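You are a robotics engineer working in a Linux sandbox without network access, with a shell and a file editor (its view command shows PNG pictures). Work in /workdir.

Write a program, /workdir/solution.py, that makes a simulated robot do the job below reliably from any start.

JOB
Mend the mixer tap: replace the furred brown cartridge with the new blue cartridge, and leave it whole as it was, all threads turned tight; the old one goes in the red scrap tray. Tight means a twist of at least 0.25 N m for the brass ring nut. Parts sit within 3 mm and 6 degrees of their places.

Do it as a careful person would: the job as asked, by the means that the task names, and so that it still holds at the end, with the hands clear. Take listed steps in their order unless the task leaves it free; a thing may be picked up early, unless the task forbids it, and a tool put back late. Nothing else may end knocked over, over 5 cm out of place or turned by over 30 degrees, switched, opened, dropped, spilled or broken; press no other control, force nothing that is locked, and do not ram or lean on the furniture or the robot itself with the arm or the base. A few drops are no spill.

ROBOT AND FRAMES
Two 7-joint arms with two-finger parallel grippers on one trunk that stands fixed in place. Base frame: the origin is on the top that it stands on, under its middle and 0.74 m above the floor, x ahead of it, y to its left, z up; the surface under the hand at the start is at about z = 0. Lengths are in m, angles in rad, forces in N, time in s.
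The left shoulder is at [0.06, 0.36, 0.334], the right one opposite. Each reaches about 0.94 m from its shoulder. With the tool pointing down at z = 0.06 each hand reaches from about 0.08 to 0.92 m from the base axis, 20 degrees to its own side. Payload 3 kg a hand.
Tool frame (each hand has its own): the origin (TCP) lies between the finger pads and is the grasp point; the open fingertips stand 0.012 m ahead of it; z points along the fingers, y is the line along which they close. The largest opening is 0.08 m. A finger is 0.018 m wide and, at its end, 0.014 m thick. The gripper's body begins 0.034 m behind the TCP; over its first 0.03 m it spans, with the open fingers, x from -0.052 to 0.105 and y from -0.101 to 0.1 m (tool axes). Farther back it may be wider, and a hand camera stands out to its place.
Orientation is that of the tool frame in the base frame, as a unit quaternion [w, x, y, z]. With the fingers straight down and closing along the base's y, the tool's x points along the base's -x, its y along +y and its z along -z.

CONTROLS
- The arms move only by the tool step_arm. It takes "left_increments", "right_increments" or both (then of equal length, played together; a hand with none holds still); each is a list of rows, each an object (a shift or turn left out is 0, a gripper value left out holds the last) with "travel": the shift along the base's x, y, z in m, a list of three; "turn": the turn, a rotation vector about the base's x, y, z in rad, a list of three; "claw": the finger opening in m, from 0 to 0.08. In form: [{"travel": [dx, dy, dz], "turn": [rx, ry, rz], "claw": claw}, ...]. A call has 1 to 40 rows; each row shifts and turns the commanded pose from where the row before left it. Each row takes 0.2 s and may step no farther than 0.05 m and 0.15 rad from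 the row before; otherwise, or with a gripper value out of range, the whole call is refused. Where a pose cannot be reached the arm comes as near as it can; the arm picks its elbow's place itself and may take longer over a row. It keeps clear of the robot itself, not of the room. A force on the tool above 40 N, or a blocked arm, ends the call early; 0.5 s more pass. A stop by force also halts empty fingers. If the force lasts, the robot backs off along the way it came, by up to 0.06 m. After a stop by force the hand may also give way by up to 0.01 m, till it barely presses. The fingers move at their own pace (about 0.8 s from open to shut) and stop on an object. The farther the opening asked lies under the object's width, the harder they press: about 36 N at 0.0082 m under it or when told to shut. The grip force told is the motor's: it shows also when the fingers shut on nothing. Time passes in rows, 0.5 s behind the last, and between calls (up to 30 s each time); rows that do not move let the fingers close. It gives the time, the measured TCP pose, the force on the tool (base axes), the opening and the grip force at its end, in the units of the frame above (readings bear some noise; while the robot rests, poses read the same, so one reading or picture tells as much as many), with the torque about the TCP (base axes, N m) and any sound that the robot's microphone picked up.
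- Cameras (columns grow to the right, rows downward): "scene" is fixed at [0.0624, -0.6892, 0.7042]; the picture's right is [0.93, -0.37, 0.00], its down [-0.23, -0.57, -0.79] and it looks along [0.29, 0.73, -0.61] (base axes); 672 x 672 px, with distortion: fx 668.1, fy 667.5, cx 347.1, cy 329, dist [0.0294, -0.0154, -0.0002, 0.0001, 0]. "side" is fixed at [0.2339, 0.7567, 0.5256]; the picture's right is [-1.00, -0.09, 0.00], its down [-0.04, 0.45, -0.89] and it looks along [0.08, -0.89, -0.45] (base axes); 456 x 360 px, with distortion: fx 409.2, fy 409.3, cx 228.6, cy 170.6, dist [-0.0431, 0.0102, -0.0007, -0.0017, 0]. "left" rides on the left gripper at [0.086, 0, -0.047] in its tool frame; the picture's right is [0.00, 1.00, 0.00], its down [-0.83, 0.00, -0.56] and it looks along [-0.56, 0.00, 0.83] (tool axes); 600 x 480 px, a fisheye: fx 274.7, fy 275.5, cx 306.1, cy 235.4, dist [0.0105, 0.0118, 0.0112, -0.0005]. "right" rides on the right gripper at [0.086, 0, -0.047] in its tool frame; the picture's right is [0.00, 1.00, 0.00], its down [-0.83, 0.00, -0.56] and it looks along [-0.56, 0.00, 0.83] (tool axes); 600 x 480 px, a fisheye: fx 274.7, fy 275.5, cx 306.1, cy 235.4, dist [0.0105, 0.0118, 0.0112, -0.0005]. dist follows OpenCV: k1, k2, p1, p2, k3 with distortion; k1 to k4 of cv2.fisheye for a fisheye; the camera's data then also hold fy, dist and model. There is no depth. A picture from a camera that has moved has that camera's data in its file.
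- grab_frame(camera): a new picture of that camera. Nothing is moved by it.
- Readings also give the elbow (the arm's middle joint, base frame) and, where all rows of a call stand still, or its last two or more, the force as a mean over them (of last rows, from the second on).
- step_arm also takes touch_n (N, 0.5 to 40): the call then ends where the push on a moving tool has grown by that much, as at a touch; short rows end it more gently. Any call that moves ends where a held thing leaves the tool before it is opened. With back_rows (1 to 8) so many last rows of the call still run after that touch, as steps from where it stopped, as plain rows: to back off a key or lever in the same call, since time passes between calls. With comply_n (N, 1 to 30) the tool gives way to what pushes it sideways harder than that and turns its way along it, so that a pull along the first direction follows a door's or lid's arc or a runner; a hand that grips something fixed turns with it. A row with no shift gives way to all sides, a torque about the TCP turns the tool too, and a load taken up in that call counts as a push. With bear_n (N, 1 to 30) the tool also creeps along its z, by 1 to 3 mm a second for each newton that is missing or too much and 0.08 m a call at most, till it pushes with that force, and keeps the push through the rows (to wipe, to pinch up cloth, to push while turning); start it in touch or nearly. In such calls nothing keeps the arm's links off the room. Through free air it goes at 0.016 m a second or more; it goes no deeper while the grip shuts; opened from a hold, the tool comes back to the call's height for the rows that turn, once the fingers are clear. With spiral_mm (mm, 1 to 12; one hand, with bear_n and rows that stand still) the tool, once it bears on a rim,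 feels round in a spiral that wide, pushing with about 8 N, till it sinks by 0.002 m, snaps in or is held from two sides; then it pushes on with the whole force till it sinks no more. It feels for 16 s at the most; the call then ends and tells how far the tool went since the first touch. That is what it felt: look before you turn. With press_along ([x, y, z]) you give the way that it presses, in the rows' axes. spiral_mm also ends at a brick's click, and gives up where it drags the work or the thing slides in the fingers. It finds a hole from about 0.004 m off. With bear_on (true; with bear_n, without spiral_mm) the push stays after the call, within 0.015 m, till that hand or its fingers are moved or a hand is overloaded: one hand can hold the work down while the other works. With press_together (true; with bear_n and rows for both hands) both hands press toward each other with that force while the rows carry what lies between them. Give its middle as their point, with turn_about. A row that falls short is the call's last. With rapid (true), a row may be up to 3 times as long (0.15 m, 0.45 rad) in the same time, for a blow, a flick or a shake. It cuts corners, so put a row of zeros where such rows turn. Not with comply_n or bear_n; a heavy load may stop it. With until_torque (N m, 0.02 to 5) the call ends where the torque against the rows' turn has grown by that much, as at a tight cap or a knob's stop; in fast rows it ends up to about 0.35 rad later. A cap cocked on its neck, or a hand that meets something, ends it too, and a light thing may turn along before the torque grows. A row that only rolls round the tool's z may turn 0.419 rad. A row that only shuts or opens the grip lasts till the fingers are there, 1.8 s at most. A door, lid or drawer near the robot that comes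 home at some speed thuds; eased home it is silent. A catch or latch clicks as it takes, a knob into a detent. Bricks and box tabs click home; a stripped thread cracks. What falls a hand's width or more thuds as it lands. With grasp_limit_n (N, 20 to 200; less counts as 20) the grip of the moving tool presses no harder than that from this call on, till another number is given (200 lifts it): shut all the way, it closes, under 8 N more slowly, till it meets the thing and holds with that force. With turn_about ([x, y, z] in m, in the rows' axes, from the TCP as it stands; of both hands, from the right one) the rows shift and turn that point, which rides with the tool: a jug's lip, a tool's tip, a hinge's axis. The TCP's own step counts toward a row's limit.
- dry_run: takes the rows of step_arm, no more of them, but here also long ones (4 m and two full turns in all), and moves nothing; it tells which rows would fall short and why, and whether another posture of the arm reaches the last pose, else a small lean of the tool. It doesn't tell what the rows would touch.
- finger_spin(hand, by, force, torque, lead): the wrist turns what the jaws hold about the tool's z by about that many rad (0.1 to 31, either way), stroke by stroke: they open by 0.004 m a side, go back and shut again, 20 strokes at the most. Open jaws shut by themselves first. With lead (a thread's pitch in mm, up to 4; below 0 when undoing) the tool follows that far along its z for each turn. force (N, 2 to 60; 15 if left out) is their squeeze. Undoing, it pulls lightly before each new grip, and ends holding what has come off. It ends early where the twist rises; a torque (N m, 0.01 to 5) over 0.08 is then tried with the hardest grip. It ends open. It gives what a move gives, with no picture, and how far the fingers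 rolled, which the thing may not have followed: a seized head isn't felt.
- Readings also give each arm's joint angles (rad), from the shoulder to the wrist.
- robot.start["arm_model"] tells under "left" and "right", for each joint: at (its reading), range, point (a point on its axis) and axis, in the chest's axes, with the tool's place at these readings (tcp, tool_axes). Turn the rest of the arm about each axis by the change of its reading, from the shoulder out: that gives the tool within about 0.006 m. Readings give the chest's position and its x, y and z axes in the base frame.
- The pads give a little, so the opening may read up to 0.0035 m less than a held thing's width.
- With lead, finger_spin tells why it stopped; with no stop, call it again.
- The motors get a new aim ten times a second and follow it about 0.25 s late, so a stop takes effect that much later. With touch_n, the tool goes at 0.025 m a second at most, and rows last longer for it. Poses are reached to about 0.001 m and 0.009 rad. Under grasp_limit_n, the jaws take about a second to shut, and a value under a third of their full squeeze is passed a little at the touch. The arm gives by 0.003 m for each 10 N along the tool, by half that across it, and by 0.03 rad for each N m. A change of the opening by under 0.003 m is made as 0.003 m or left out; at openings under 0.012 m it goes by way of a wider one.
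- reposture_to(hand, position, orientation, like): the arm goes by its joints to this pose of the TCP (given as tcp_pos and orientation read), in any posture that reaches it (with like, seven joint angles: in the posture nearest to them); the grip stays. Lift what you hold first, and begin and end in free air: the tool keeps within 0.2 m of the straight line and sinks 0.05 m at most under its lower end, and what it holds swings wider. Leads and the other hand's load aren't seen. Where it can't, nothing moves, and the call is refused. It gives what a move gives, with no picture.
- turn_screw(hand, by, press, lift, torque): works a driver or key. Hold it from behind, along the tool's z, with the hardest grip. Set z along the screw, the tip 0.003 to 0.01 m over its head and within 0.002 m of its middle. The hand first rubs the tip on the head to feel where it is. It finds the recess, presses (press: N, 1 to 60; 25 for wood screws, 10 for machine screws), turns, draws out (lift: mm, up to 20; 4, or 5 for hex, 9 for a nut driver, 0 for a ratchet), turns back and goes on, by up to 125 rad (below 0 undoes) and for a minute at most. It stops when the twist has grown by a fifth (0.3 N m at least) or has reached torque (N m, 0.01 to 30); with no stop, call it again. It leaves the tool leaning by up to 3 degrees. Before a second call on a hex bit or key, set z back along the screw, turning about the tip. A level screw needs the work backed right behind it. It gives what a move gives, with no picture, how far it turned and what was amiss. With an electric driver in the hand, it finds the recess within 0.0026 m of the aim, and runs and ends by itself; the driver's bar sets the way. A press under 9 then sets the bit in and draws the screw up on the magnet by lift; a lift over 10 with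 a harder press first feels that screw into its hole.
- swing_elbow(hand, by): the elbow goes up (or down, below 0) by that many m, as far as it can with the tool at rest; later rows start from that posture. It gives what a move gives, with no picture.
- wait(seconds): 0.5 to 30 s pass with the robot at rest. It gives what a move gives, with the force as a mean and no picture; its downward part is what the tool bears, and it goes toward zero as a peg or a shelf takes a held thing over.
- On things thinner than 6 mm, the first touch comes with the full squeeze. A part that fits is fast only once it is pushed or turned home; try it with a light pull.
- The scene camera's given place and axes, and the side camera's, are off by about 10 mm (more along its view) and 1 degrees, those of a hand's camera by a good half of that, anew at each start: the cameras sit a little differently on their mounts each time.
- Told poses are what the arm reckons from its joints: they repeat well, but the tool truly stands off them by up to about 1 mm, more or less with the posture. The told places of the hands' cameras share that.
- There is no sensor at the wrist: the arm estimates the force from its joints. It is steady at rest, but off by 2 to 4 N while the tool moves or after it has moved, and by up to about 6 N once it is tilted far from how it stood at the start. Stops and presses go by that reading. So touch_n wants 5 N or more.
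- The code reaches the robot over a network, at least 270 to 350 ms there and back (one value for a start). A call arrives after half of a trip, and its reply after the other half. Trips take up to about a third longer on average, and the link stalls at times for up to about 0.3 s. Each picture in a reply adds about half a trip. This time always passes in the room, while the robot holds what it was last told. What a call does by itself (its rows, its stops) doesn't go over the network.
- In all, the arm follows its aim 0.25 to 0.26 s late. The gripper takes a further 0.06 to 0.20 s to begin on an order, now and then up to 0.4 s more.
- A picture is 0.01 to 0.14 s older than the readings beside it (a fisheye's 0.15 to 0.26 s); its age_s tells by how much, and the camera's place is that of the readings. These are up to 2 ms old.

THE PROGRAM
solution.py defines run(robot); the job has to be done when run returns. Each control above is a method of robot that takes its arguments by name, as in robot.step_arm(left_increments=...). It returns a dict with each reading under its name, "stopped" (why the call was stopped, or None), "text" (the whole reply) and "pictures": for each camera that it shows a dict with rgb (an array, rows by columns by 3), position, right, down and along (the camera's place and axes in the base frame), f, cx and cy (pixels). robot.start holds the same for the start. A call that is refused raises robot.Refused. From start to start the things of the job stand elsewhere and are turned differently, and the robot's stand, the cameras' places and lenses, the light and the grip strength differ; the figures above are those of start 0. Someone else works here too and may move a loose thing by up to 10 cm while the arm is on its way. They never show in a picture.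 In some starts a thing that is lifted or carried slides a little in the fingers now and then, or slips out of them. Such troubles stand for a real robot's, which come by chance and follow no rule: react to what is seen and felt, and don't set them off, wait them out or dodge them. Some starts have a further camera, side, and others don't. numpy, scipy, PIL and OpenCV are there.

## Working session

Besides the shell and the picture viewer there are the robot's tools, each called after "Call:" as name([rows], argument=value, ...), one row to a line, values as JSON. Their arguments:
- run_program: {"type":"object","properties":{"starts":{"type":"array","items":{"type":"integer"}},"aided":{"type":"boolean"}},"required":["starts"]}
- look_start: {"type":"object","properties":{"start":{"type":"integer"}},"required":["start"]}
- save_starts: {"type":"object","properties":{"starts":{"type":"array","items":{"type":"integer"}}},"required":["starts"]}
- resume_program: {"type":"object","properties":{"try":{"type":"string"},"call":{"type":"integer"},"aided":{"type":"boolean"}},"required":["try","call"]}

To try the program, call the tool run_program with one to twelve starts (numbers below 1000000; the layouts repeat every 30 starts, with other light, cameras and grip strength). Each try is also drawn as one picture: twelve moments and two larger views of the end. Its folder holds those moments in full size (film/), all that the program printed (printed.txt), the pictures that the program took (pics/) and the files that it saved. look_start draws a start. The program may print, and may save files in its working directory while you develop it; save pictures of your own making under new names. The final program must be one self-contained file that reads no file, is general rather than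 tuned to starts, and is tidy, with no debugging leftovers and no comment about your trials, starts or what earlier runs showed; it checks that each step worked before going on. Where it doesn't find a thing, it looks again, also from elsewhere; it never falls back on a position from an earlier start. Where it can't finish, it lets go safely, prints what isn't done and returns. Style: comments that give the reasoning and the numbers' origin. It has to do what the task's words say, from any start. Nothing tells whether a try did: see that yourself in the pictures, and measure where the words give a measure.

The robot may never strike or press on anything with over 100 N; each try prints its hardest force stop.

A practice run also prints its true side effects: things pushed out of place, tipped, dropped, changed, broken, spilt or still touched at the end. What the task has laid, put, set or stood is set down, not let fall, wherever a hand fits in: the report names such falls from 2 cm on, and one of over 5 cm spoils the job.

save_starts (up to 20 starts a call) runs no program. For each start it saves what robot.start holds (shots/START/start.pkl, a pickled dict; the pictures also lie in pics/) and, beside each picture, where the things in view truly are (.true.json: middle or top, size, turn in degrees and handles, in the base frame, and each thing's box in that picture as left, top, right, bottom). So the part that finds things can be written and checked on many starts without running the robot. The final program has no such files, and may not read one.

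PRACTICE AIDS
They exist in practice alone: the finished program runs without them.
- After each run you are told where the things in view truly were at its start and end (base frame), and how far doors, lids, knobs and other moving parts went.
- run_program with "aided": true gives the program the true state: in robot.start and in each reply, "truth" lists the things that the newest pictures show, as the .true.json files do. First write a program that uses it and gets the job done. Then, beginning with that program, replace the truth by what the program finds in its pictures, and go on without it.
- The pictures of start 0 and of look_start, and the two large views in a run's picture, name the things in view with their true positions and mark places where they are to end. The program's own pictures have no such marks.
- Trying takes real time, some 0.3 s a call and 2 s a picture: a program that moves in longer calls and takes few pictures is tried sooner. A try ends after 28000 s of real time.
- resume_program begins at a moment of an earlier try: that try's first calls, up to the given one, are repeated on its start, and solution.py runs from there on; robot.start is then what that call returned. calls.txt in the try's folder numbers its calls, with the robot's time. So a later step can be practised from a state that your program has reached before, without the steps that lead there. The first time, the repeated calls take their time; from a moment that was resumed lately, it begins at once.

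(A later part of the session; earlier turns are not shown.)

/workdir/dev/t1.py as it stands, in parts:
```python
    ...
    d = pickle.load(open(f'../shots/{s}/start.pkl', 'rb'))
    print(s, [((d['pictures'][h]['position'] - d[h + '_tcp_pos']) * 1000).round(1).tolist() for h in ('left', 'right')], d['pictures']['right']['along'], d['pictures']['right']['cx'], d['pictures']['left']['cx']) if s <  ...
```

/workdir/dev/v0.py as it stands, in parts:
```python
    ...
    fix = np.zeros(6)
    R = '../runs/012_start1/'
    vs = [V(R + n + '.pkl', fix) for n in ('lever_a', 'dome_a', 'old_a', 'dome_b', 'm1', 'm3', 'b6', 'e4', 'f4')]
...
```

View /tmp/a.png

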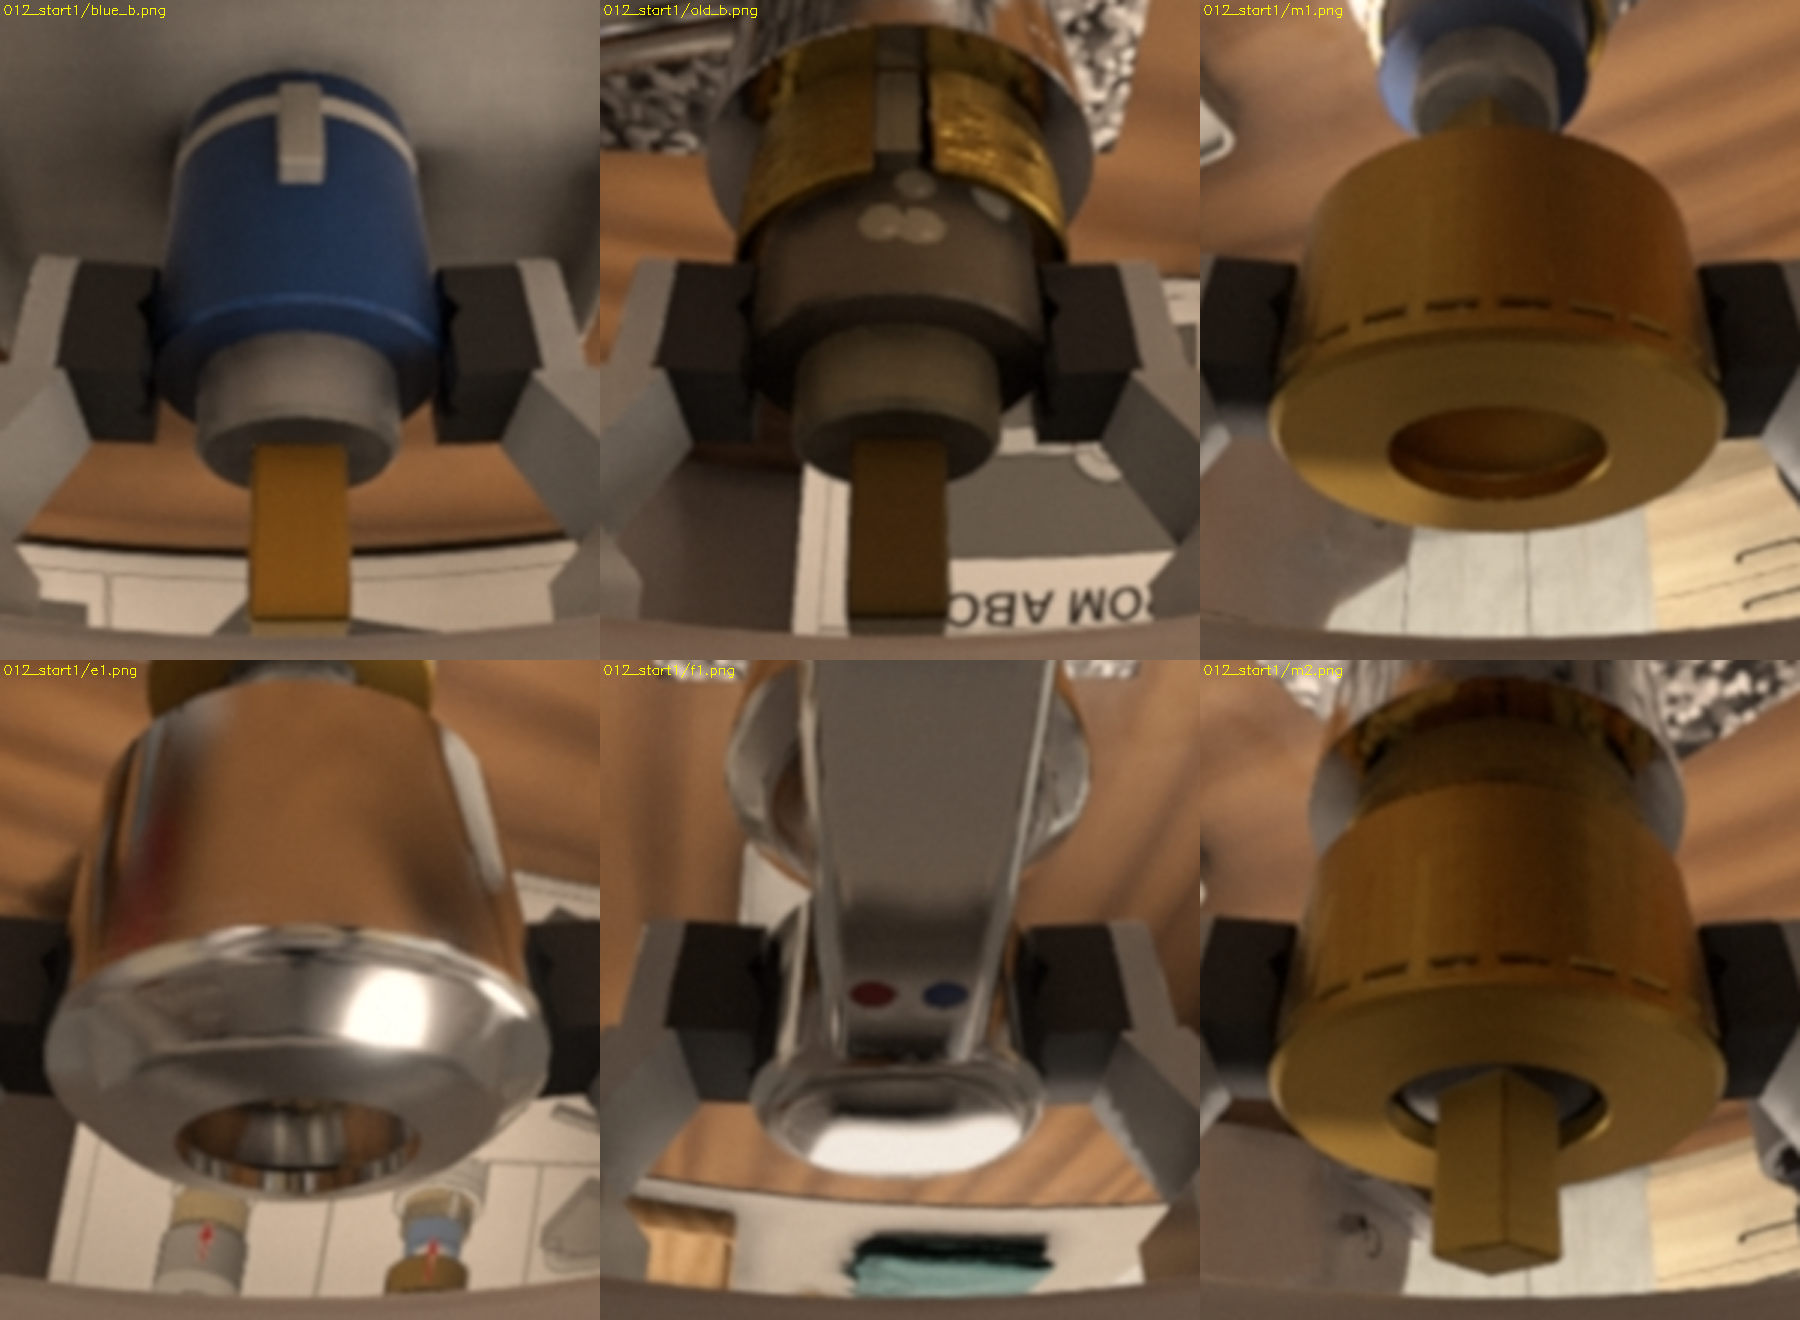

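View /tmp/b.png

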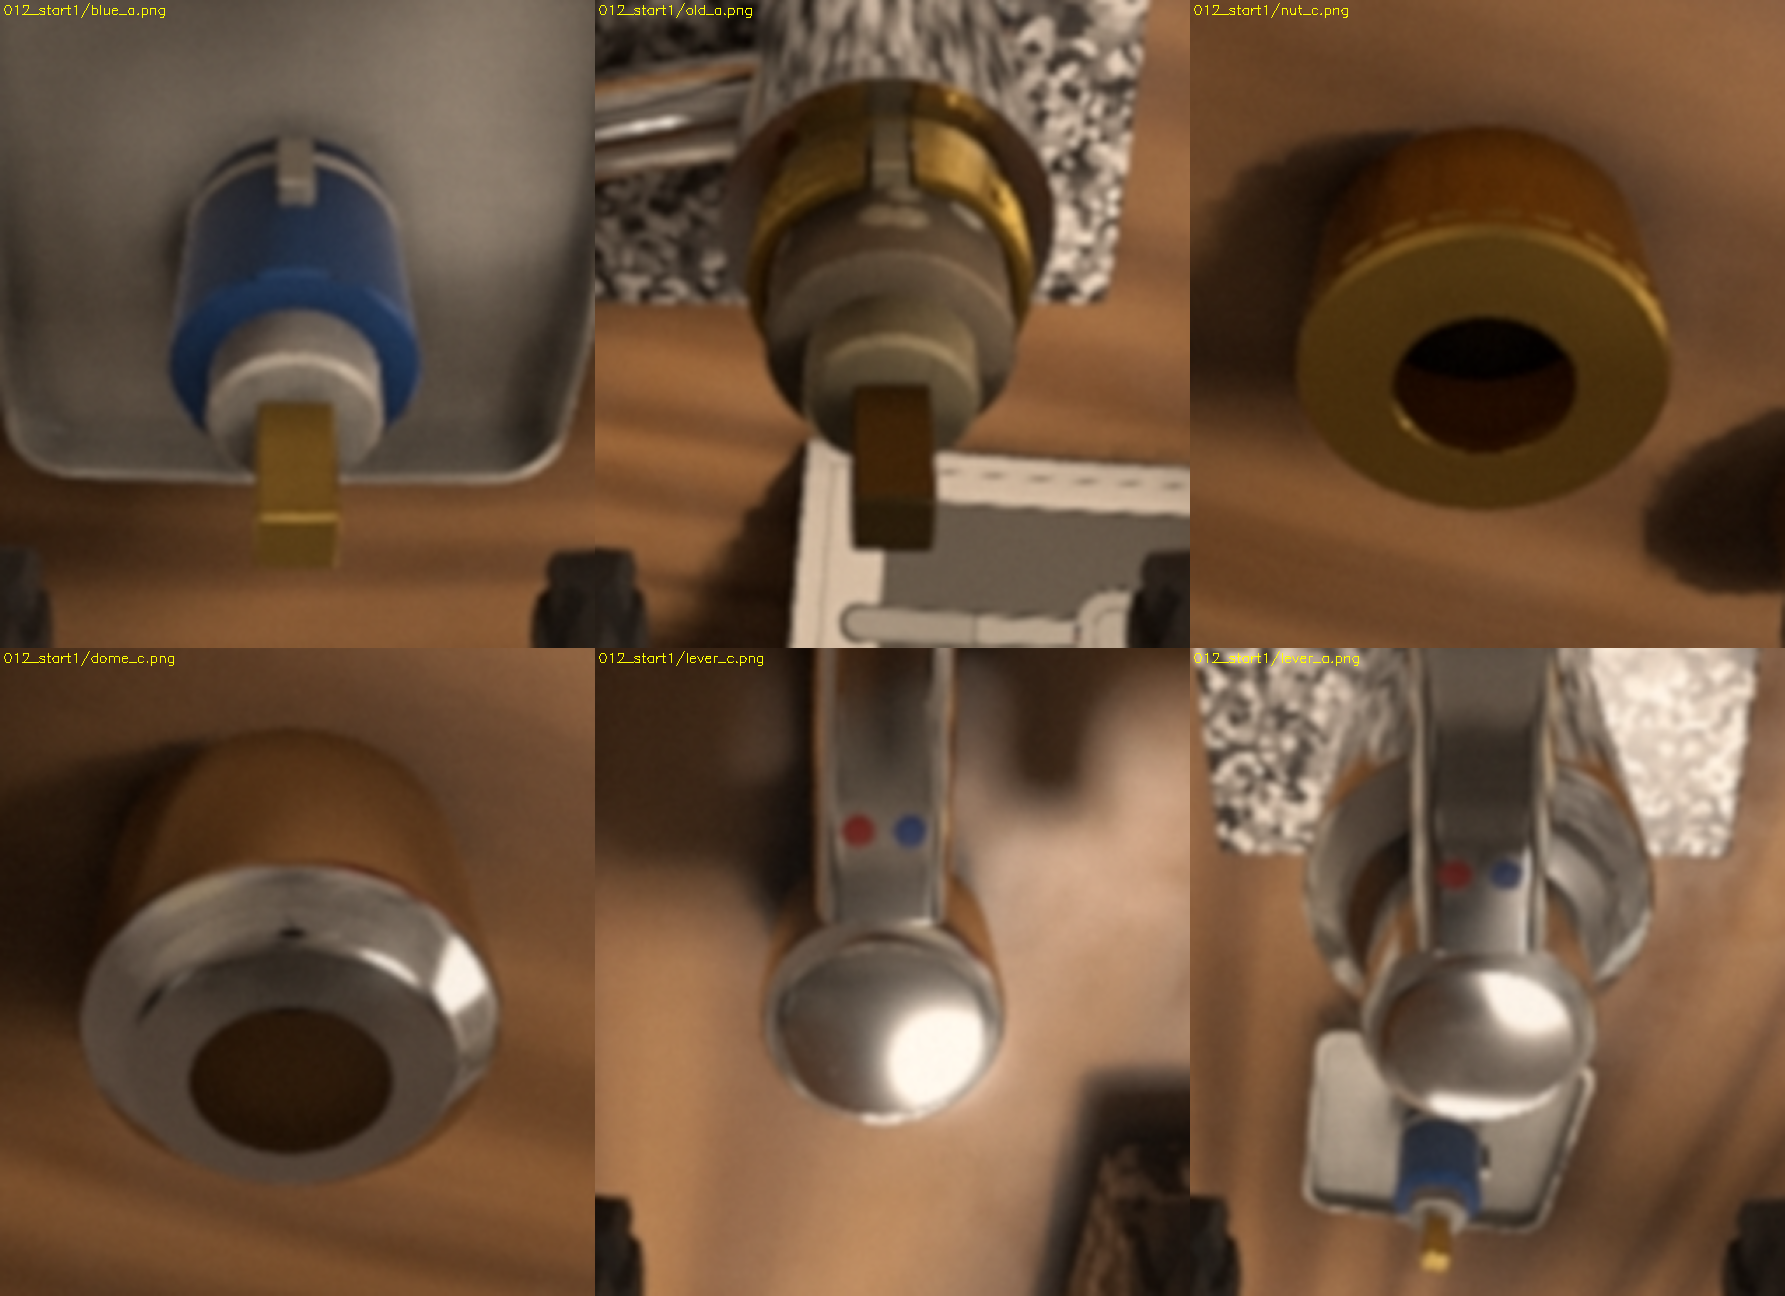

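```bash
mkdir -p /workdir/dev/src; cd /workdir/dev/src; cat > p1_geometry.py <<'E'
import cv2
import numpy as np
from scipy.optimize import least_squares
from scipy.spatial.transform import Rotation

MM = 0.001
DEG = np.pi / 180
UP = np.array([0.0, 0.0, 1.0])


# --------------------------------------------------------------------------------------------
# Frames. A pose is a 4 x 4 matrix; lengths are in m and angles in rad unless MM or DEG says so.
# --------------------------------------------------------------------------------------------

def frame(place=(0, 0, 0), turn=(0, 0, 0)):
    pose = np.eye(4)
    pose[:3, :3] = Rotation.from_rotvec(turn).as_matrix()
    pose[:3, 3] = place
    return pose


def upright(x, y, z=0.0, yaw=0.0):
    return frame((x, y, z), (0, 0, yaw))


def carry(pose, points):
    return points @ pose[:3, :3].T + pose[:3, 3]


def inverse(pose):
    return np.linalg.inv(pose)


def heading(vector):
    return float(np.arctan2(vector[1], vector[0]))


def toward(angle):
    return np.array([np.cos(angle), np.sin(angle), 0.0])


def wrap(angle):
    return (angle + np.pi) % (2 * np.pi) - np.pi


def apart(a, b):
    """Distance of two points as seen from above."""
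    return float(np.hypot(a[0] - b[0], a[1] - b[1]))


def grid(xs, ys, z):
    x, y = np.meshgrid(xs, ys)
    return np.stack([x, y, np.full_like(x, z)], -1)


E
cat > p2_shapes.py <<'E'
# --------------------------------------------------------------------------------------------
# Shapes. Each has its origin at the foot of its axis and x toward its arm, lug or spout.
# --------------------------------------------------------------------------------------------

class Shape:
    """A turned body with boxes on it, and the edges that it shows. Given in mm.

    profile: (radius, height) from the foot up. rings: (radius, height) of its circular edges.
    boxes: (x from, x to, half width, z from, z to). lines: further edges, as pairs of points.
    """

    def __init__(self, profile=(), rings=(), boxes=(), lines=(), step=2.5):
        self.profile = np.array(profile, float).reshape(-1, 2) * MM
        self.boxes = np.array(boxes, float).reshape(-1, 5) * MM
        self.step = step * MM
        lines = [np.array(line, float) * MM for line in lines]
        for x0, x1, half, z0, z1 in self.boxes:
            corners = np.array([(x, y, z) for x in (x0, x1) for y in (-half, half) for z in (z0, z1)])
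            lines += [corners[[i, i | bit]] for i in range(8) for bit in (1, 2, 4) if not i & bit]
        self.fixed = [self.along(*line) for line in lines]
        for radius, z in np.array(rings, float).reshape(-1, 2) * MM:
            a = np.linspace(0, 2 * np.pi, int(2 * np.pi * radius / self.step), endpoint=False)
            self.fixed.append(np.column_stack([radius * np.cos(a), radius * np.sin(a), z + 0 * a,
                                               -np.sin(a), np.cos(a), 0 * a]))

    def along(self, a, b):
        """Rows of (point, direction) along a straight edge."""
        length = np.linalg.norm(b - a)
        count = max(1, round(length / self.step))
        shares = (np.arange(count)[:, None] + 0.5) / count
        return np.hstack([a + shares * (b - a), np.tile((b - a) / length, (count, 1))])

    def contains(self, points, margin=0.0):
        x, y, z = np.moveaxis(points, -1, 0)
        inside = np.zeros(x.shape, bool)
        if len(self.profile):
            radii, heights = self.profile.T
            inside |= ((z > heights[0] - margin) & (z < heights[-1] + margin)
                       & (np.hypot(x, y) < np.interp(z, heights, radii) + margin))
        for x0, x1, half, z0, z1 in self.boxes:
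            inside |= ((x > x0 - margin) & (x < x1 + margin) & (abs(y) < half + margin)
                       & (z > z0 - margin) & (z < z1 + margin))
        return inside

    def hides(self, points, eye):
        """Which points this shape hides from the eye: each ray is walked for 15 cm."""
        rays = eye - points
        rays /= np.linalg.norm(rays, axis=1, keepdims=True)
        walk = points[:, None] + np.geomspace(1 * MM, 0.15, 26)[:, None] * rays[:, None]
        return self.contains(walk, -0.3 * MM).any(1)

    def edges(self, eye):
        """Points and directions of the edges seen from the eye, outlines of round walls included."""
        rows = list(self.fixed)
        for (r0, z0), (r1, z1) in zip(self.profile, self.profile[1:]):
            graze = (r0 + (r1 - r0) * (eye[2] - z0) / max(z1 - z0, 1e-9)) / np.hypot(*eye[:2])
            if z1 - z0 > 5 * MM and abs(graze) < 1:
                for side in (-1, 1):
                    out = toward(heading(eye) + side * np.arccos(graze))
                    rows.append(self.along(r0 * out + z0 * UP, r1 * out + z1 * UP))
        rows = np.vstack(rows)
        rows = rows[~self.hides(rows[:, :3], eye)]
        return rows[:, :3], rows[:, 3:]


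E
cat > p3_view.py <<'E'
# --------------------------------------------------------------------------------------------
# Pictures of a hand's camera
# --------------------------------------------------------------------------------------------

# The camera's nominal pose in the tool frame, as the robot's description gives it.
CAMERA = np.array([[0, -0.8265, -0.5630, 0.0858],
                   [1, 0, 0, 0],
                   [0, -0.5630, 0.8265, -0.0473],
                   [0, 0, 0, 1]])
# Brightness and two colour differences; colour counts double, as shadows hardly change it.
OPPONENT = np.array([[0.58, 0.58, 0.58], [1.41, 0, -1.41], [-0.82, 1.63, -0.82]], np.float32)


def blur(image, sigma):
    return cv2.GaussianBlur(image, (0, 0), sigma)


def sample(image, pixels):
    """The image's values at an array of (column, row); zero outside it."""
    pixels = pixels.astype(np.float32)
    flat = pixels.reshape(-1, pixels.shape[-2], 2)
    values = cv2.remap(image, flat[..., 0], flat[..., 1], cv2.INTER_LINEAR)
    return values.reshape(pixels.shape[:-1] + image.shape[2:])


class View:
    """One picture with its camera's pose. mount is the arm's own, shared correction of CAMERA."""

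    def __init__(self, picture, tcp, opening, mount):
        self.rgb = picture['rgb'].astype(np.float32)
        self.focal = np.array([picture['f'], picture['fy']])
        self.centre = np.array([picture['cx'], picture['cy']])
        self.dist = np.array(picture['dist'], float)
        self.mount = mount
        axes = np.column_stack([picture['right'], picture['down'], picture['along']])
        self.tool = frame(tcp, Rotation.from_matrix(axes @ CAMERA[:3, :3].T).as_rotvec())
        self.clear = self.clear_of_hand(opening)
        # Contrast relative to the brightness around, so that edges in shadow count alike.
        self.contrast = blur(self.rgb, 0.7) @ OPPONENT.T / (blur(self.rgb.mean(2), 10) + 25)[..., None]
        self.ridges = self.edge_field()

    def camera(self, mount=None):
        mount = self.mount if mount is None else mount
        return self.tool @ CAMERA @ frame(mount[:3], mount[3:])

    def eye(self):
        return self.camera()[:3, 3]

    def bend(self, angle):
        square, k = angle * angle, self.dist
        return 1 + square * (k[0] + square * (k[1] + square * (k[2] + square * k[3])))

    def pixels(self, points):
        seen = carry(inverse(self.camera()), points)
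        off_axis = np.hypot(seen[..., 0], seen[..., 1]) + 1e-12
        angle = np.minimum(np.arctan2(off_axis, seen[..., 2]), 1.6)
        return seen[..., :2] * (angle * self.bend(angle) / off_axis)[..., None] * self.focal + self.centre

    def rays(self, pixels):
        """Unit rays in the camera's frame."""
        flat = (pixels - self.centre) / self.focal
        bent = np.hypot(flat[..., 0], flat[..., 1])[..., None] + 1e-12
        angle = bent
        for _ in range(10):
            angle = bent / self.bend(angle)
        return np.concatenate([np.sin(angle) * flat / bent, np.cos(angle)], -1)

    def meet(self, rays, z, mount=None):
        """Where camera rays meet the level plane at height z."""
        camera = self.camera(mount)
        rays = rays @ camera[:3, :3].T
        return camera[:3, 3] + rays * (z - camera[2, 3]) / rays[..., 2:]

    def clear_of_hand(self, opening):
        """1 where the picture shows the room: inside the lens's circle, off the palm and fingers."""
        rows, columns = self.rgb.shape[:2]
        rays = self.rays(grid(np.arange(columns * 1.0), np.arange(rows * 1.0), 0)[..., :2])
        in_tool = rays @ CAMERA[:3, :3].T
        # The lens shows 63 degrees round its axis; the palm begins 73 degrees from the fingers' way.
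        clear = (rays[..., 2] > np.cos(63 * DEG)) & (-in_tool[..., 0] < np.tan(73 * DEG) * in_tool[..., 2])
        clear = clear.astype(np.float32)
        for side in (-1, 1):
            for y0, y1, z0, z1 in ((2, 20, -12, 15), (8, 30, -22, 0), (16, 42, -34, -12)):  # tip to root
                corners = np.array([(x, side * (opening / 2 / MM + y), z)
                                    for x in (-12, 12) for y in (y0, y1) for z in (z0, z1)]) * MM
                outline = cv2.convexHull(self.pixels(carry(self.tool, corners)).astype(np.int32))
                cv2.fillConvexPoly(clear, outline, 0)
        return clear

    def edge_field(self):
        """Per pixel (cos, sin) of twice the edge normal's angle, as long as the edge is distinct."""
        dx = cv2.Sobel(self.contrast, -1, 1, 0, scale=0.125)
        dy = cv2.Sobel(self.contrast, -1, 0, 1, scale=0.125)
        field = np.dstack([(dx * dx - dy * dy).sum(2), (2 * dx * dy).sum(2)])
        field /= ((dx * dx + dy * dy).sum(2) + 0.04 ** 2)[..., None]
        # Taking off the wider mean removes the wood's grain and soft shadows, and keeps thin edges.
        return (blur(field, 0.8) - 0.7 * blur(field, 5)) * self.clear[..., None]

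    def outline(self, shape, pose, behind=()):
        """The shape's visible edges: points in the base frame, their pixels and pixel normals.

        behind lists (shape, pose) of things that may stand in the way.
        """
        eye = self.eye()
        points, ways = shape.edges(carry(inverse(pose), eye))
        points, ways = carry(pose, points), ways @ pose[:3, :3].T
        for other, where in behind:
            back = inverse(where)
            shown = ~other.hides(carry(back, points), carry(back, eye))
            points, ways = points[shown], ways[shown]
        pixels = self.pixels(points)
        tangents = self.pixels(points + 0.1 * MM * ways) - pixels
        normals = tangents[:, ::-1] * (1, -1) / (np.linalg.norm(tangents, axis=1, keepdims=True) + 1e-12)
        return points, pixels, normals

    def agreement(self, pixels, normals):
        """How well the picture's edges run as the normals say, point by point (1 at best)."""
        twice = np.stack([normals[:, 0] ** 2 - normals[:, 1] ** 2, 2 * normals[:, 0] * normals[:, 1]], -1)
        return (sample(self.ridges, pixels) * twice).sum(-1)


def refine(views, shape, pose, freedom, axes=None, reach=5.0, behind=(), channels=None):
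    """Moves a pose till the shape's edges lie on those of the pictures.

    freedom: how far it may be off, as three shifts and three turns in the axes given (the base's
    if none), about its own origin. reach: how far to look for edges, in pixels.
    Returns the pose and the mean agreement of its edges.
    """
    axes = np.eye(3) if axes is None else axes
    freedom = np.array(freedom, float)
    moved = np.zeros(6)
    for width in (reach, reach / 2, 1.5, 1.5):
        offsets = np.arange(-2 * width, 2 * width + 0.1, 0.5)
        slopes, strengths = [], []
        for view in views:
            points, pixels, normals = view.outline(shape, pose, behind)
            shown = sample(view.clear, pixels) > 0.99 if len(points) else []
            if not np.any(shown):
                continue
            points, pixels, normals = points[shown], pixels[shown], normals[shown]
            motions = list(axes.T) + [np.cross(axis, points - pose[:3, 3]) for axis in axes.T]
            slopes.append(np.column_stack([((view.pixels(points + 1e-5 * motion) - pixels) * normals).sum(1)
                                           for motion in motions]) * freedom / 1e-5)
            across = pixels[:, None] + offsets[:, None] * normals[:, None]
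            image = view.contrast if channels is None else channels(view)
            # The step across the edge, averaged along it: texture cancels, a true edge doesn't.
            step = sum(sign * sample(image, across + (0.5 * sign * normals + k * normals[:, ::-1] * (1, -1))[:, None])
                       for sign in (-1, 1) for k in (-2, -1, 0, 1, 2)) / 5
            step = (step.reshape(len(points), len(offsets), -1) ** 2).sum(2)
            strengths.append((step / (step.max(1, keepdims=True) + 0.03 ** 2)) ** 2)
        if not slopes:
            return pose, 0.0
        slopes, strengths = np.vstack(slopes), np.vstack(strengths)
        change = np.zeros(6)
        for spread in np.geomspace(width, max(width / 2, 0.9), 8):
            pull = strengths * np.exp(-0.5 * ((offsets - (slopes @ change)[:, None]) / spread) ** 2)
            total = pull.sum(1) + 1e-9
            trust = total / (total + 1.0) / spread ** 2
            change = np.linalg.solve((slopes.T * trust) @ slopes + np.eye(6),
                                     (slopes.T * trust) @ (pull @ offsets / total) - moved)
        moved += change
        change *= freedom
        place = pose[:3, 3] + axes @ change[:3]
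        pose = frame(turn=axes @ change[3:]) @ pose
        pose[:3, 3] = place
    return pose, rate(views, shape, pose, behind)


def rate(views, shape, pose, behind=()):
    """Mean agreement of the shape's edges at this pose; hidden ones count a little against it."""
    total, count = 0.0, 1e-9
    for view in views:
        _, pixels, normals = view.outline(shape, pose, behind)
        if len(pixels):
            total += view.agreement(pixels, normals).sum()
            count += (0.5 + 0.5 * sample(view.clear, pixels)).sum()
    return total / count


E
cd ..; cat > h.py <<'E'
"""dev helpers: load the sources and saved pictures"""
import pickle, glob, sys, os
SRC = os.path.dirname(os.path.abspath(__file__)) + '/src/'
for f in sorted(glob.glob(SRC + 'p*.py')): exec(compile(open(f).read(), f, 'exec'))
np.set_printoptions(suppress=True, linewidth=200, precision=4)
def load(f, mount, hand='right'):
    d = pickle.load(open(f, 'rb'))
    hand = d.get('hand', hand)
    v = View(d['pic'], d[hand + '_tcp_pos'], d[hand + '_width'], mount)
    v.truth = {t['name']: t for t in d['truth'] or []}; v.name = os.path.basename(f)[:-4]; v.d = d
    return v
def draw(v, items, scale=4, pad=15, box=None, text=''):
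    px = [v.outline(*it)[1] for it in items]
    allp = np.vstack(px)
    if box is None:
        c = (allp.min(0) + allp.max(0)) / 2; r = (allp.max(0) - allp.min(0)).max() / 2 + pad
    else: c, r = np.array(box[:2]), box[2]
    S = scale if scale > 20 else 600
    k = S / (2 * r)
    M = np.array([[k, 0, S / 2 - k * c[0]], [0, k, S / 2 - k * c[1]]])
    im = cv2.warpAffine(np.clip(v.rgb * min(2.5, 110 / v.rgb.mean()), 0, 255).astype(np.uint8)[:, :, ::-1], M, (S, S), flags=cv2.INTER_CUBIC)
    for p, col in zip(px, [(0, 255, 0), (255, 255, 0), (255, 0, 255), (0, 255, 255)] * 3):
        for q in p @ M[:, :2].T + M[:, 2]: cv2.circle(im, tuple(np.round(q * 4).astype(int)), 5, col, -1, cv2.LINE_AA, 2)
    cv2.putText(im, v.name + ' ' + text, (3, 14), 0, 0.5, (0, 255, 255), 1)
    return im
def sheet(ims, cols=3, out='/tmp/a.png'):
    h = max(i.shape[0] for i in ims); w = max(i.shape[1] for i in ims)
    M = np.zeros((-(-len(ims) // cols) * h, cols * w, 3), np.uint8)
    for k, im in enumerate(ims): M[k // cols * h:k // cols * h + im.shape[0], k % cols * w:k % cols * w + im.shape[1]] = im
    cv2.imwrite(out, M)
E
cat > src/p4_survey.py <<'E'
SLAB_TOP = 0.030


def calibrate(views, tap):
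    """Corrects the camera's mount (told to about 6 mm and 0.6 degrees) from views of the slab.

    Its speckles lie in one level plane, so with the right mount they fall on the same spots in
    every view. Returns the median distance that is left between them.
    """
    cell, half = 0.5 * MM, 16
    plane = carry(tap, grid(np.arange(-0.09, 0.18, cell), np.arange(-0.11, 0.11, cell), SLAB_TOP))
    for reach in (40, 10, 4):  # in cells: the first pass has to span the whole error of two views
        maps = [sample(view.rgb.mean(2) * view.clear, view.pixels(plane)) for view in views]
        maps = [blur(image, 1) - blur(image, 8) for image in maps]
        pairs, rim = [], half + reach
        for i, j in zip(*np.triu_indices(len(views), 1)):
            spots = []
            for row in range(76, plane.shape[0] - 75, 24):
                for column in range(70, plane.shape[1] - 70, 24):
                    patch = maps[i][row - half:row + half + 1, column - half:column + half + 1]
                    around = maps[j][row - rim:row + rim + 1, column - rim:column + rim + 1]
                    match = cv2.matchTemplate(around, patch, cv2.TM_CCOEFF_NORMED)
                    _, best, _, (a, b) = cv2.minMaxLoc(match)
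                    if best > 0.75 and patch.std() > 3 and 0 < min(a, b) and max(a, b) < 2 * reach:
                        shift = (np.array([a + summit(*match[b, a - 1:a + 2]), b + summit(*match[b - 1:b + 2, a])])
                                 - reach) * cell
                        spots.append((plane[row, column], plane[row, column] + tap[:3, :2] @ shift))
            if len(spots) > 5:
                here, there = np.swapaxes(spots, 0, 1)
                pairs.append([(view, view.rays(view.pixels(points)))
                              for view, points in ((views[i], here), (views[j], there))])
        if len(pairs) < len(views):
            return np.inf

        def gaps(mount):
            return np.concatenate([(a.meet(rays_a, SLAB_TOP, mount) - b.meet(rays_b, SLAB_TOP, mount))[:, :2].ravel()
                                   for (a, rays_a), (b, rays_b) in pairs]) / MM

        result = least_squares(gaps, views[0].mount, loss='cauchy', f_scale=0.3 if reach < 40 else 1.0, x_scale=0.005)
        views[0].mount[:] = result.x
    return float(np.median(abs(result.fun))) * MM


def summit(before, at, after):
    """Where the parabola through three values has its top, from the middle one."""
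    return 0.5 * (before - after) / min(before - 2 * at + after, -1e-9)


E
cat > t2.py <<'E'
exec(open('h.py').read().replace('__file__', '"/workdir/dev/h.py"'))
import time
R = '../runs/012_start1/'; mount = np.zeros(6)
t=time.time()
vs = [load(R + n + '.pkl', mount) for n in ('lever_a', 'dome_a', 'old_a', 'dome_b', 'm1', 'b6')]
print(time.time()-t)
tap = upright(0.37, 0.01, 0, -81 * DEG)
print(calibrate(vs, tap), mount * 1000, time.time()-t)
np.save('mount1.npy', mount)
ims=[]
for v in vs:
    im=v.rgb[:,:,::-1]*(0.5+0.5*v.clear[...,None]); ims.append(im.astype(np.uint8))
for v in vs[:3]:
    f=v.ridges; hsv=np.dstack([(np.arctan2(f[...,1],f[...,0])/np.pi*90+90),np.full(f.shape[:2],255),np.clip(np.hypot(f[...,0],f[...,1])*350,0,255)]).astype(np.uint8); ims.append(cv2.cvtColor(hsv,cv2.COLOR_HSV2BGR))
sheet(ims)
E
sed -i 's#^exec(open.*#from h import *#' t2.py; python t2.py
```

```text
0.43428707122802734
0.00026558358206531935 [ -5.0484   1.9983   1.5001   5.6045  12.1223 -46.579 ] 2.8750219345092773
```

View /tmp/a.png

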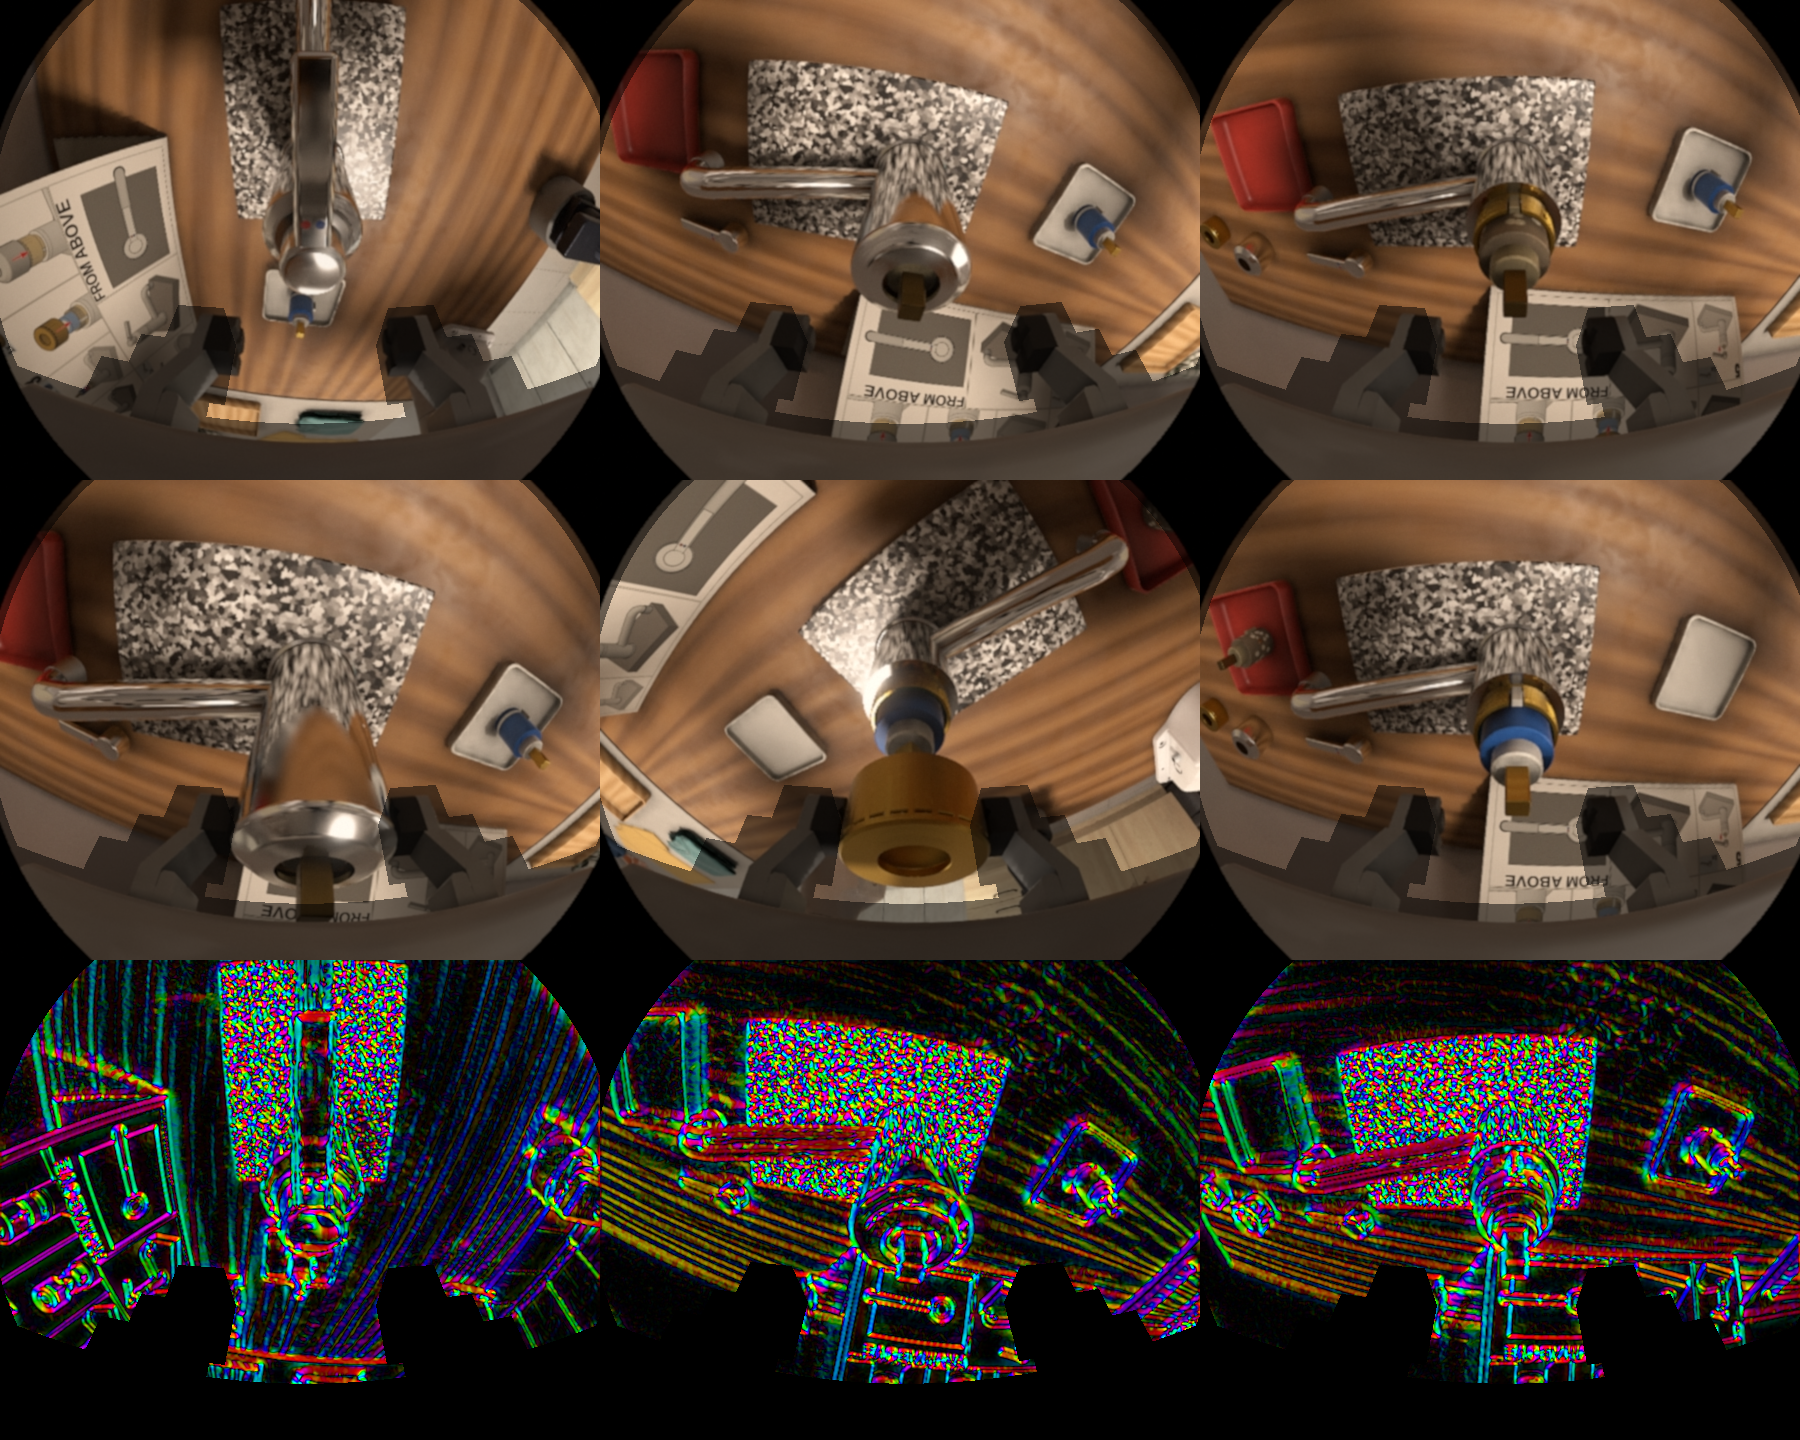

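```bash
cd /workdir/dev; cat > src/p6_arm.py <<'E'
# --------------------------------------------------------------------------------------------
# One arm
# --------------------------------------------------------------------------------------------

class Trouble(Exception):
    """A step didn't work; it may be tried again after a new look."""


class Dropped(Trouble):
    """The held part has left the fingers."""


FINGERS_DOWN = frame(turn=(np.pi, 0, 0))  # tool z down, tool x along the base's x


def tool_at(place, yaw, tilt=0.0):
    """A tool pose with its camera toward yaw; a tilt above 0 raises the camera's side."""
    return upright(*place, yaw) @ FINGERS_DOWN @ frame(turn=(0, tilt, 0))


def shifted(pose, shift):
    return frame(shift) @ pose


def lean_and_yaw(pose):
    """Splits a tool's orientation into a yaw with the fingers down and the lean after it."""
    axis = np.cross(-UP, pose[:3, 2])
    size = np.linalg.norm(axis)
    lean = axis / (size + 1e-12) * np.arctan2(size, -pose[2, 2])
    return lean, heading(Rotation.from_rotvec(-lean).apply(pose[:3, 0]))


class Arm:
    # The wrist's roll, counted from where the camera faces the shoulder. The last joint's range
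    # is 164 degrees either way from 45; 30 are kept for what the elbow's own moves take of it.
    ROLL_MIDDLE, ROLL_SPAN = 45 * DEG, 134 * DEG

    def __init__(self, robot, side):
        self.robot, self.side = robot, side
        self.outward = 1 if side == 'left' else -1
        self.shoulder = np.array([0.06, 0.36 * self.outward, 0.334])
        self.mount = np.zeros(6)
        self.holding = None  # the width of what the fingers hold
        self.note(robot.start)

    def note(self, reply):
        self.reply = reply
        w, *xyz = reply[self.side + '_orientation']
        self.pose = frame(reply[self.side + '_tcp_pos'], Rotation.from_quat([*xyz, w]).as_rotvec())
        self.place = self.pose[:3, 3]
        self.opening = reply[self.side + '_width']
        self.force = np.array(reply[self.side + '_force'])
        self.twist = reply[self.side + '_torque'][2]

    def look(self):
        picture = self.robot.grab_frame(camera=self.side)['pictures'][self.side]
        return View(picture, self.place, self.opening, self.mount)

    def middle_yaw(self, place):
        """The tool's yaw at this place with the last joint in the middle of its range."""
        return heading(self.shoulder - place) - self.outward * self.ROLL_MIDDLE

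    def roll(self, pose):
        return wrap(lean_and_yaw(pose)[1] - self.middle_yaw(pose[:3, 3]))

    def reaches(self, pose):
        """The wrist, 0.21 m behind the TCP, has to keep off the arm's own foot and within its length."""
        wrist = pose[:3, 3] - 0.21 * pose[:3, 2]
        return (0.285 < apart(wrist, self.shoulder) < 0.775 and apart(pose[:3, 3], self.shoulder) > 0.19
                and abs(self.roll(pose)) < self.ROLL_SPAN)

    def play(self, rows, **options):
        """Runs rows of step_arm. Returns whether a touch or force ended them early."""
        for first in range(0, len(rows), 40):
            self.note(self.robot.step_arm(**{self.side + '_increments': rows[first:first + 40]}, **options))
            if self.holding is not None and self.opening < self.holding / 2:
                self.holding = None
                raise Dropped('the part slipped out of the fingers')
            if self.reply['stopped']:
                return True
            if 'out of reach' in self.reply['text']:
                raise Trouble('a pose was out of reach')
        return False

    def rows(self, goals, pace):
        """Rows from where the tool is through the goals; the wrist never rolls across its stops."""
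        rows, now = [], self.pose
        for goal in goals:
            ends = [(pose[:3, 3], lean_and_yaw(pose)[0], self.roll(pose)) for pose in (now, goal)]
            shift, leaning, rolling = (b - a for a, b in zip(*ends))
            rolling += wrap(self.middle_yaw(ends[1][0]) - self.middle_yaw(ends[0][0]))
            yaw = lean_and_yaw(now)[1]
            count = int(max(np.linalg.norm(shift) / pace, (np.linalg.norm(leaning) + abs(rolling)) / 0.14)) + 1
            for share in np.arange(1, count + 1) / count:
                pose = frame(turn=ends[0][1] + share * leaning) @ tool_at((0, 0, 0), yaw + share * rolling)
                turn = Rotation.from_matrix(pose[:3, :3] @ now[:3, :3].T).as_rotvec()
                rows.append({'travel': (shift / count).tolist(), 'turn': turn.tolist()})
                now = pose
            now = goal
        return rows

    def move(self, *goals, opening=None, pace=None):
        """Through free air, by way of all the goals; 0.2 m/s empty and 0.125 m/s with a part."""
        rows = self.rows(goals, pace or (0.04 if self.holding is None else 0.025))
        if opening is not None:
            rows[0]['claw'] = opening
        if self.play(rows):
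            raise Trouble('the hand met something on its way')

    def settle(self, goal):
        """Moves there and takes out what is left, as a single move may end 1 mm and 0.009 rad off."""
        for _ in range(3):
            off = inverse(goal) @ self.pose
            if np.linalg.norm(off[:3, 3]) < 0.4 * MM and Rotation.from_matrix(off[:3, :3]).magnitude() < 0.006:
                return
            self.move(goal)

    def feel(self, shift, push=8.0):
        """Moves slowly by the shift, or till something resists. Returns whether something did.

        The force is told 2 to 4 N off in motion, so a stop counts only if it comes twice at one spot.
        """
        goal, way = self.place + shift, np.array(shift) / np.linalg.norm(shift)
        for attempt in range(8):
            before, rest = self.place, (goal - self.place) @ way
            count = int(abs(rest) / 0.02) + 1
            if not self.play([{'travel': (way * rest / count).tolist()}] * count, touch_n=push):
                return False
            if attempt and (self.place - before) @ way < 1 * MM:
                break
        return True

    def grip(self, width):
        """Shuts the fingers on something of that width; the pads give by up to 3.5 mm."""
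        self.play([{'claw': 0.0}, {}, {}])
        if not -4 * MM < self.opening - width < 3 * MM:
            raise Trouble(f'the fingers shut to {self.opening / MM:.0f} mm, not to {width / MM:.0f} mm')
        self.holding = width

    def open(self, opening):
        self.holding = None
        self.play([{'claw': min(opening, 0.08)}, {}])


E
cat > devhook.py <<'E'

# ---- development hooks (never part of the final file) ----
import pickle as _pk
TRUTH = {}
_count = [0]
def _truth(rep):
    for t in rep.get('truth') or []: TRUTH[t['name']] = t
def _look(self):
    import sys
    rep = self.robot.grab_frame(camera=self.side); _truth(rep)
    picture = rep['pictures'][self.side]
    f = sys._getframe(1); name = '%03d_%s' % (_count[0], getattr(self, 'tag', '') or f.f_code.co_name); _count[0] += 1
    d = {k: v for k, v in self.reply.items() if k not in ('pictures', 'arm_model')}
    d.update(pic=picture, truth=rep.get('truth'), hand=self.side, mount=self.mount.copy())
    _pk.dump(d, open(name + '.pkl', 'wb'))
    v = View(picture, self.place, self.opening, self.mount); v.name = name
    return v
Arm.look = _look
_note = Arm.note
def _note2(self, reply):
    _note(self, reply); _truth(reply)
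    extra = [x for x in reply['text'].split('\n') if not x.startswith(('clock', 'left_', 'right_', 'chest', 'left joints allow', 'right joints allow'))]
    lean, yaw = lean_and_yaw(self.pose)
    with open('log.txt', 'a') as f:
        f.write('[%.1f] %s p=%s yaw=%.1f lean=%s F=%s Tz=%.2f w=%.4f g=%.0f j7=%.2f %s\n' % (reply['clock'], self.side[0], self.place.round(4), yaw / DEG, (lean[:2] / DEG).round(1), self.force, self.twist, self.opening, reply[self.side + '_grip_force'], reply[self.side + '_joint angles'][6], ' | '.join(extra)[:220]))
Arm.note = _note2
def log(*a):
    with open('log.txt', 'a') as f: print('#', *a, file=f)
np.set_printoptions(suppress=True, linewidth=200, precision=4)
E
cat > d1.py <<'E'
def run(robot):
    left, arm = Arm(robot, 'left'), Arm(robot, 'right')
    left.move(tool_at((0.30, 0.68, 0.40), 235 * DEG))
    for p in ((0.36, -0.25, 0.40), (0.32, 0.08, 0.40)):
        arm.move(tool_at(p, np.pi)); arm.tag = 'survey'; arm.look()
    t = TRUTH['chrome dome']; tap = upright(*t['centre'][:2], 0, t['yaw'] * DEG)
    centre = carry(tap, np.array([0.03, 0, 0]))
    away = (centre - arm.shoulder) * (1, 1, 0); r = np.linalg.norm(away)
    centre = centre + away / r * max(0, 0.36 - r)
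    for k in range(6):
        place = centre + 0.06 * toward(k * 144 * DEG) + UP * (0.25, 0.32)[k % 2]
        arm.move(tool_at(place, arm.middle_yaw(place) + (k * 48 - 120) * DEG)); arm.tag = 'calib'; arm.look()
    for k in range(3):
        arm.tag = 'tap'
        g = tool_at(tap[:3, 3] + UP * 0.235, t['yaw'] * DEG - k * 0.6)
        arm.move(g); log('settle', g[:3, 3]); arm.settle(g); arm.look()
E
cat src/p*.py devhook.py d1.py > ../solution.py
```

```text
(no output)
```

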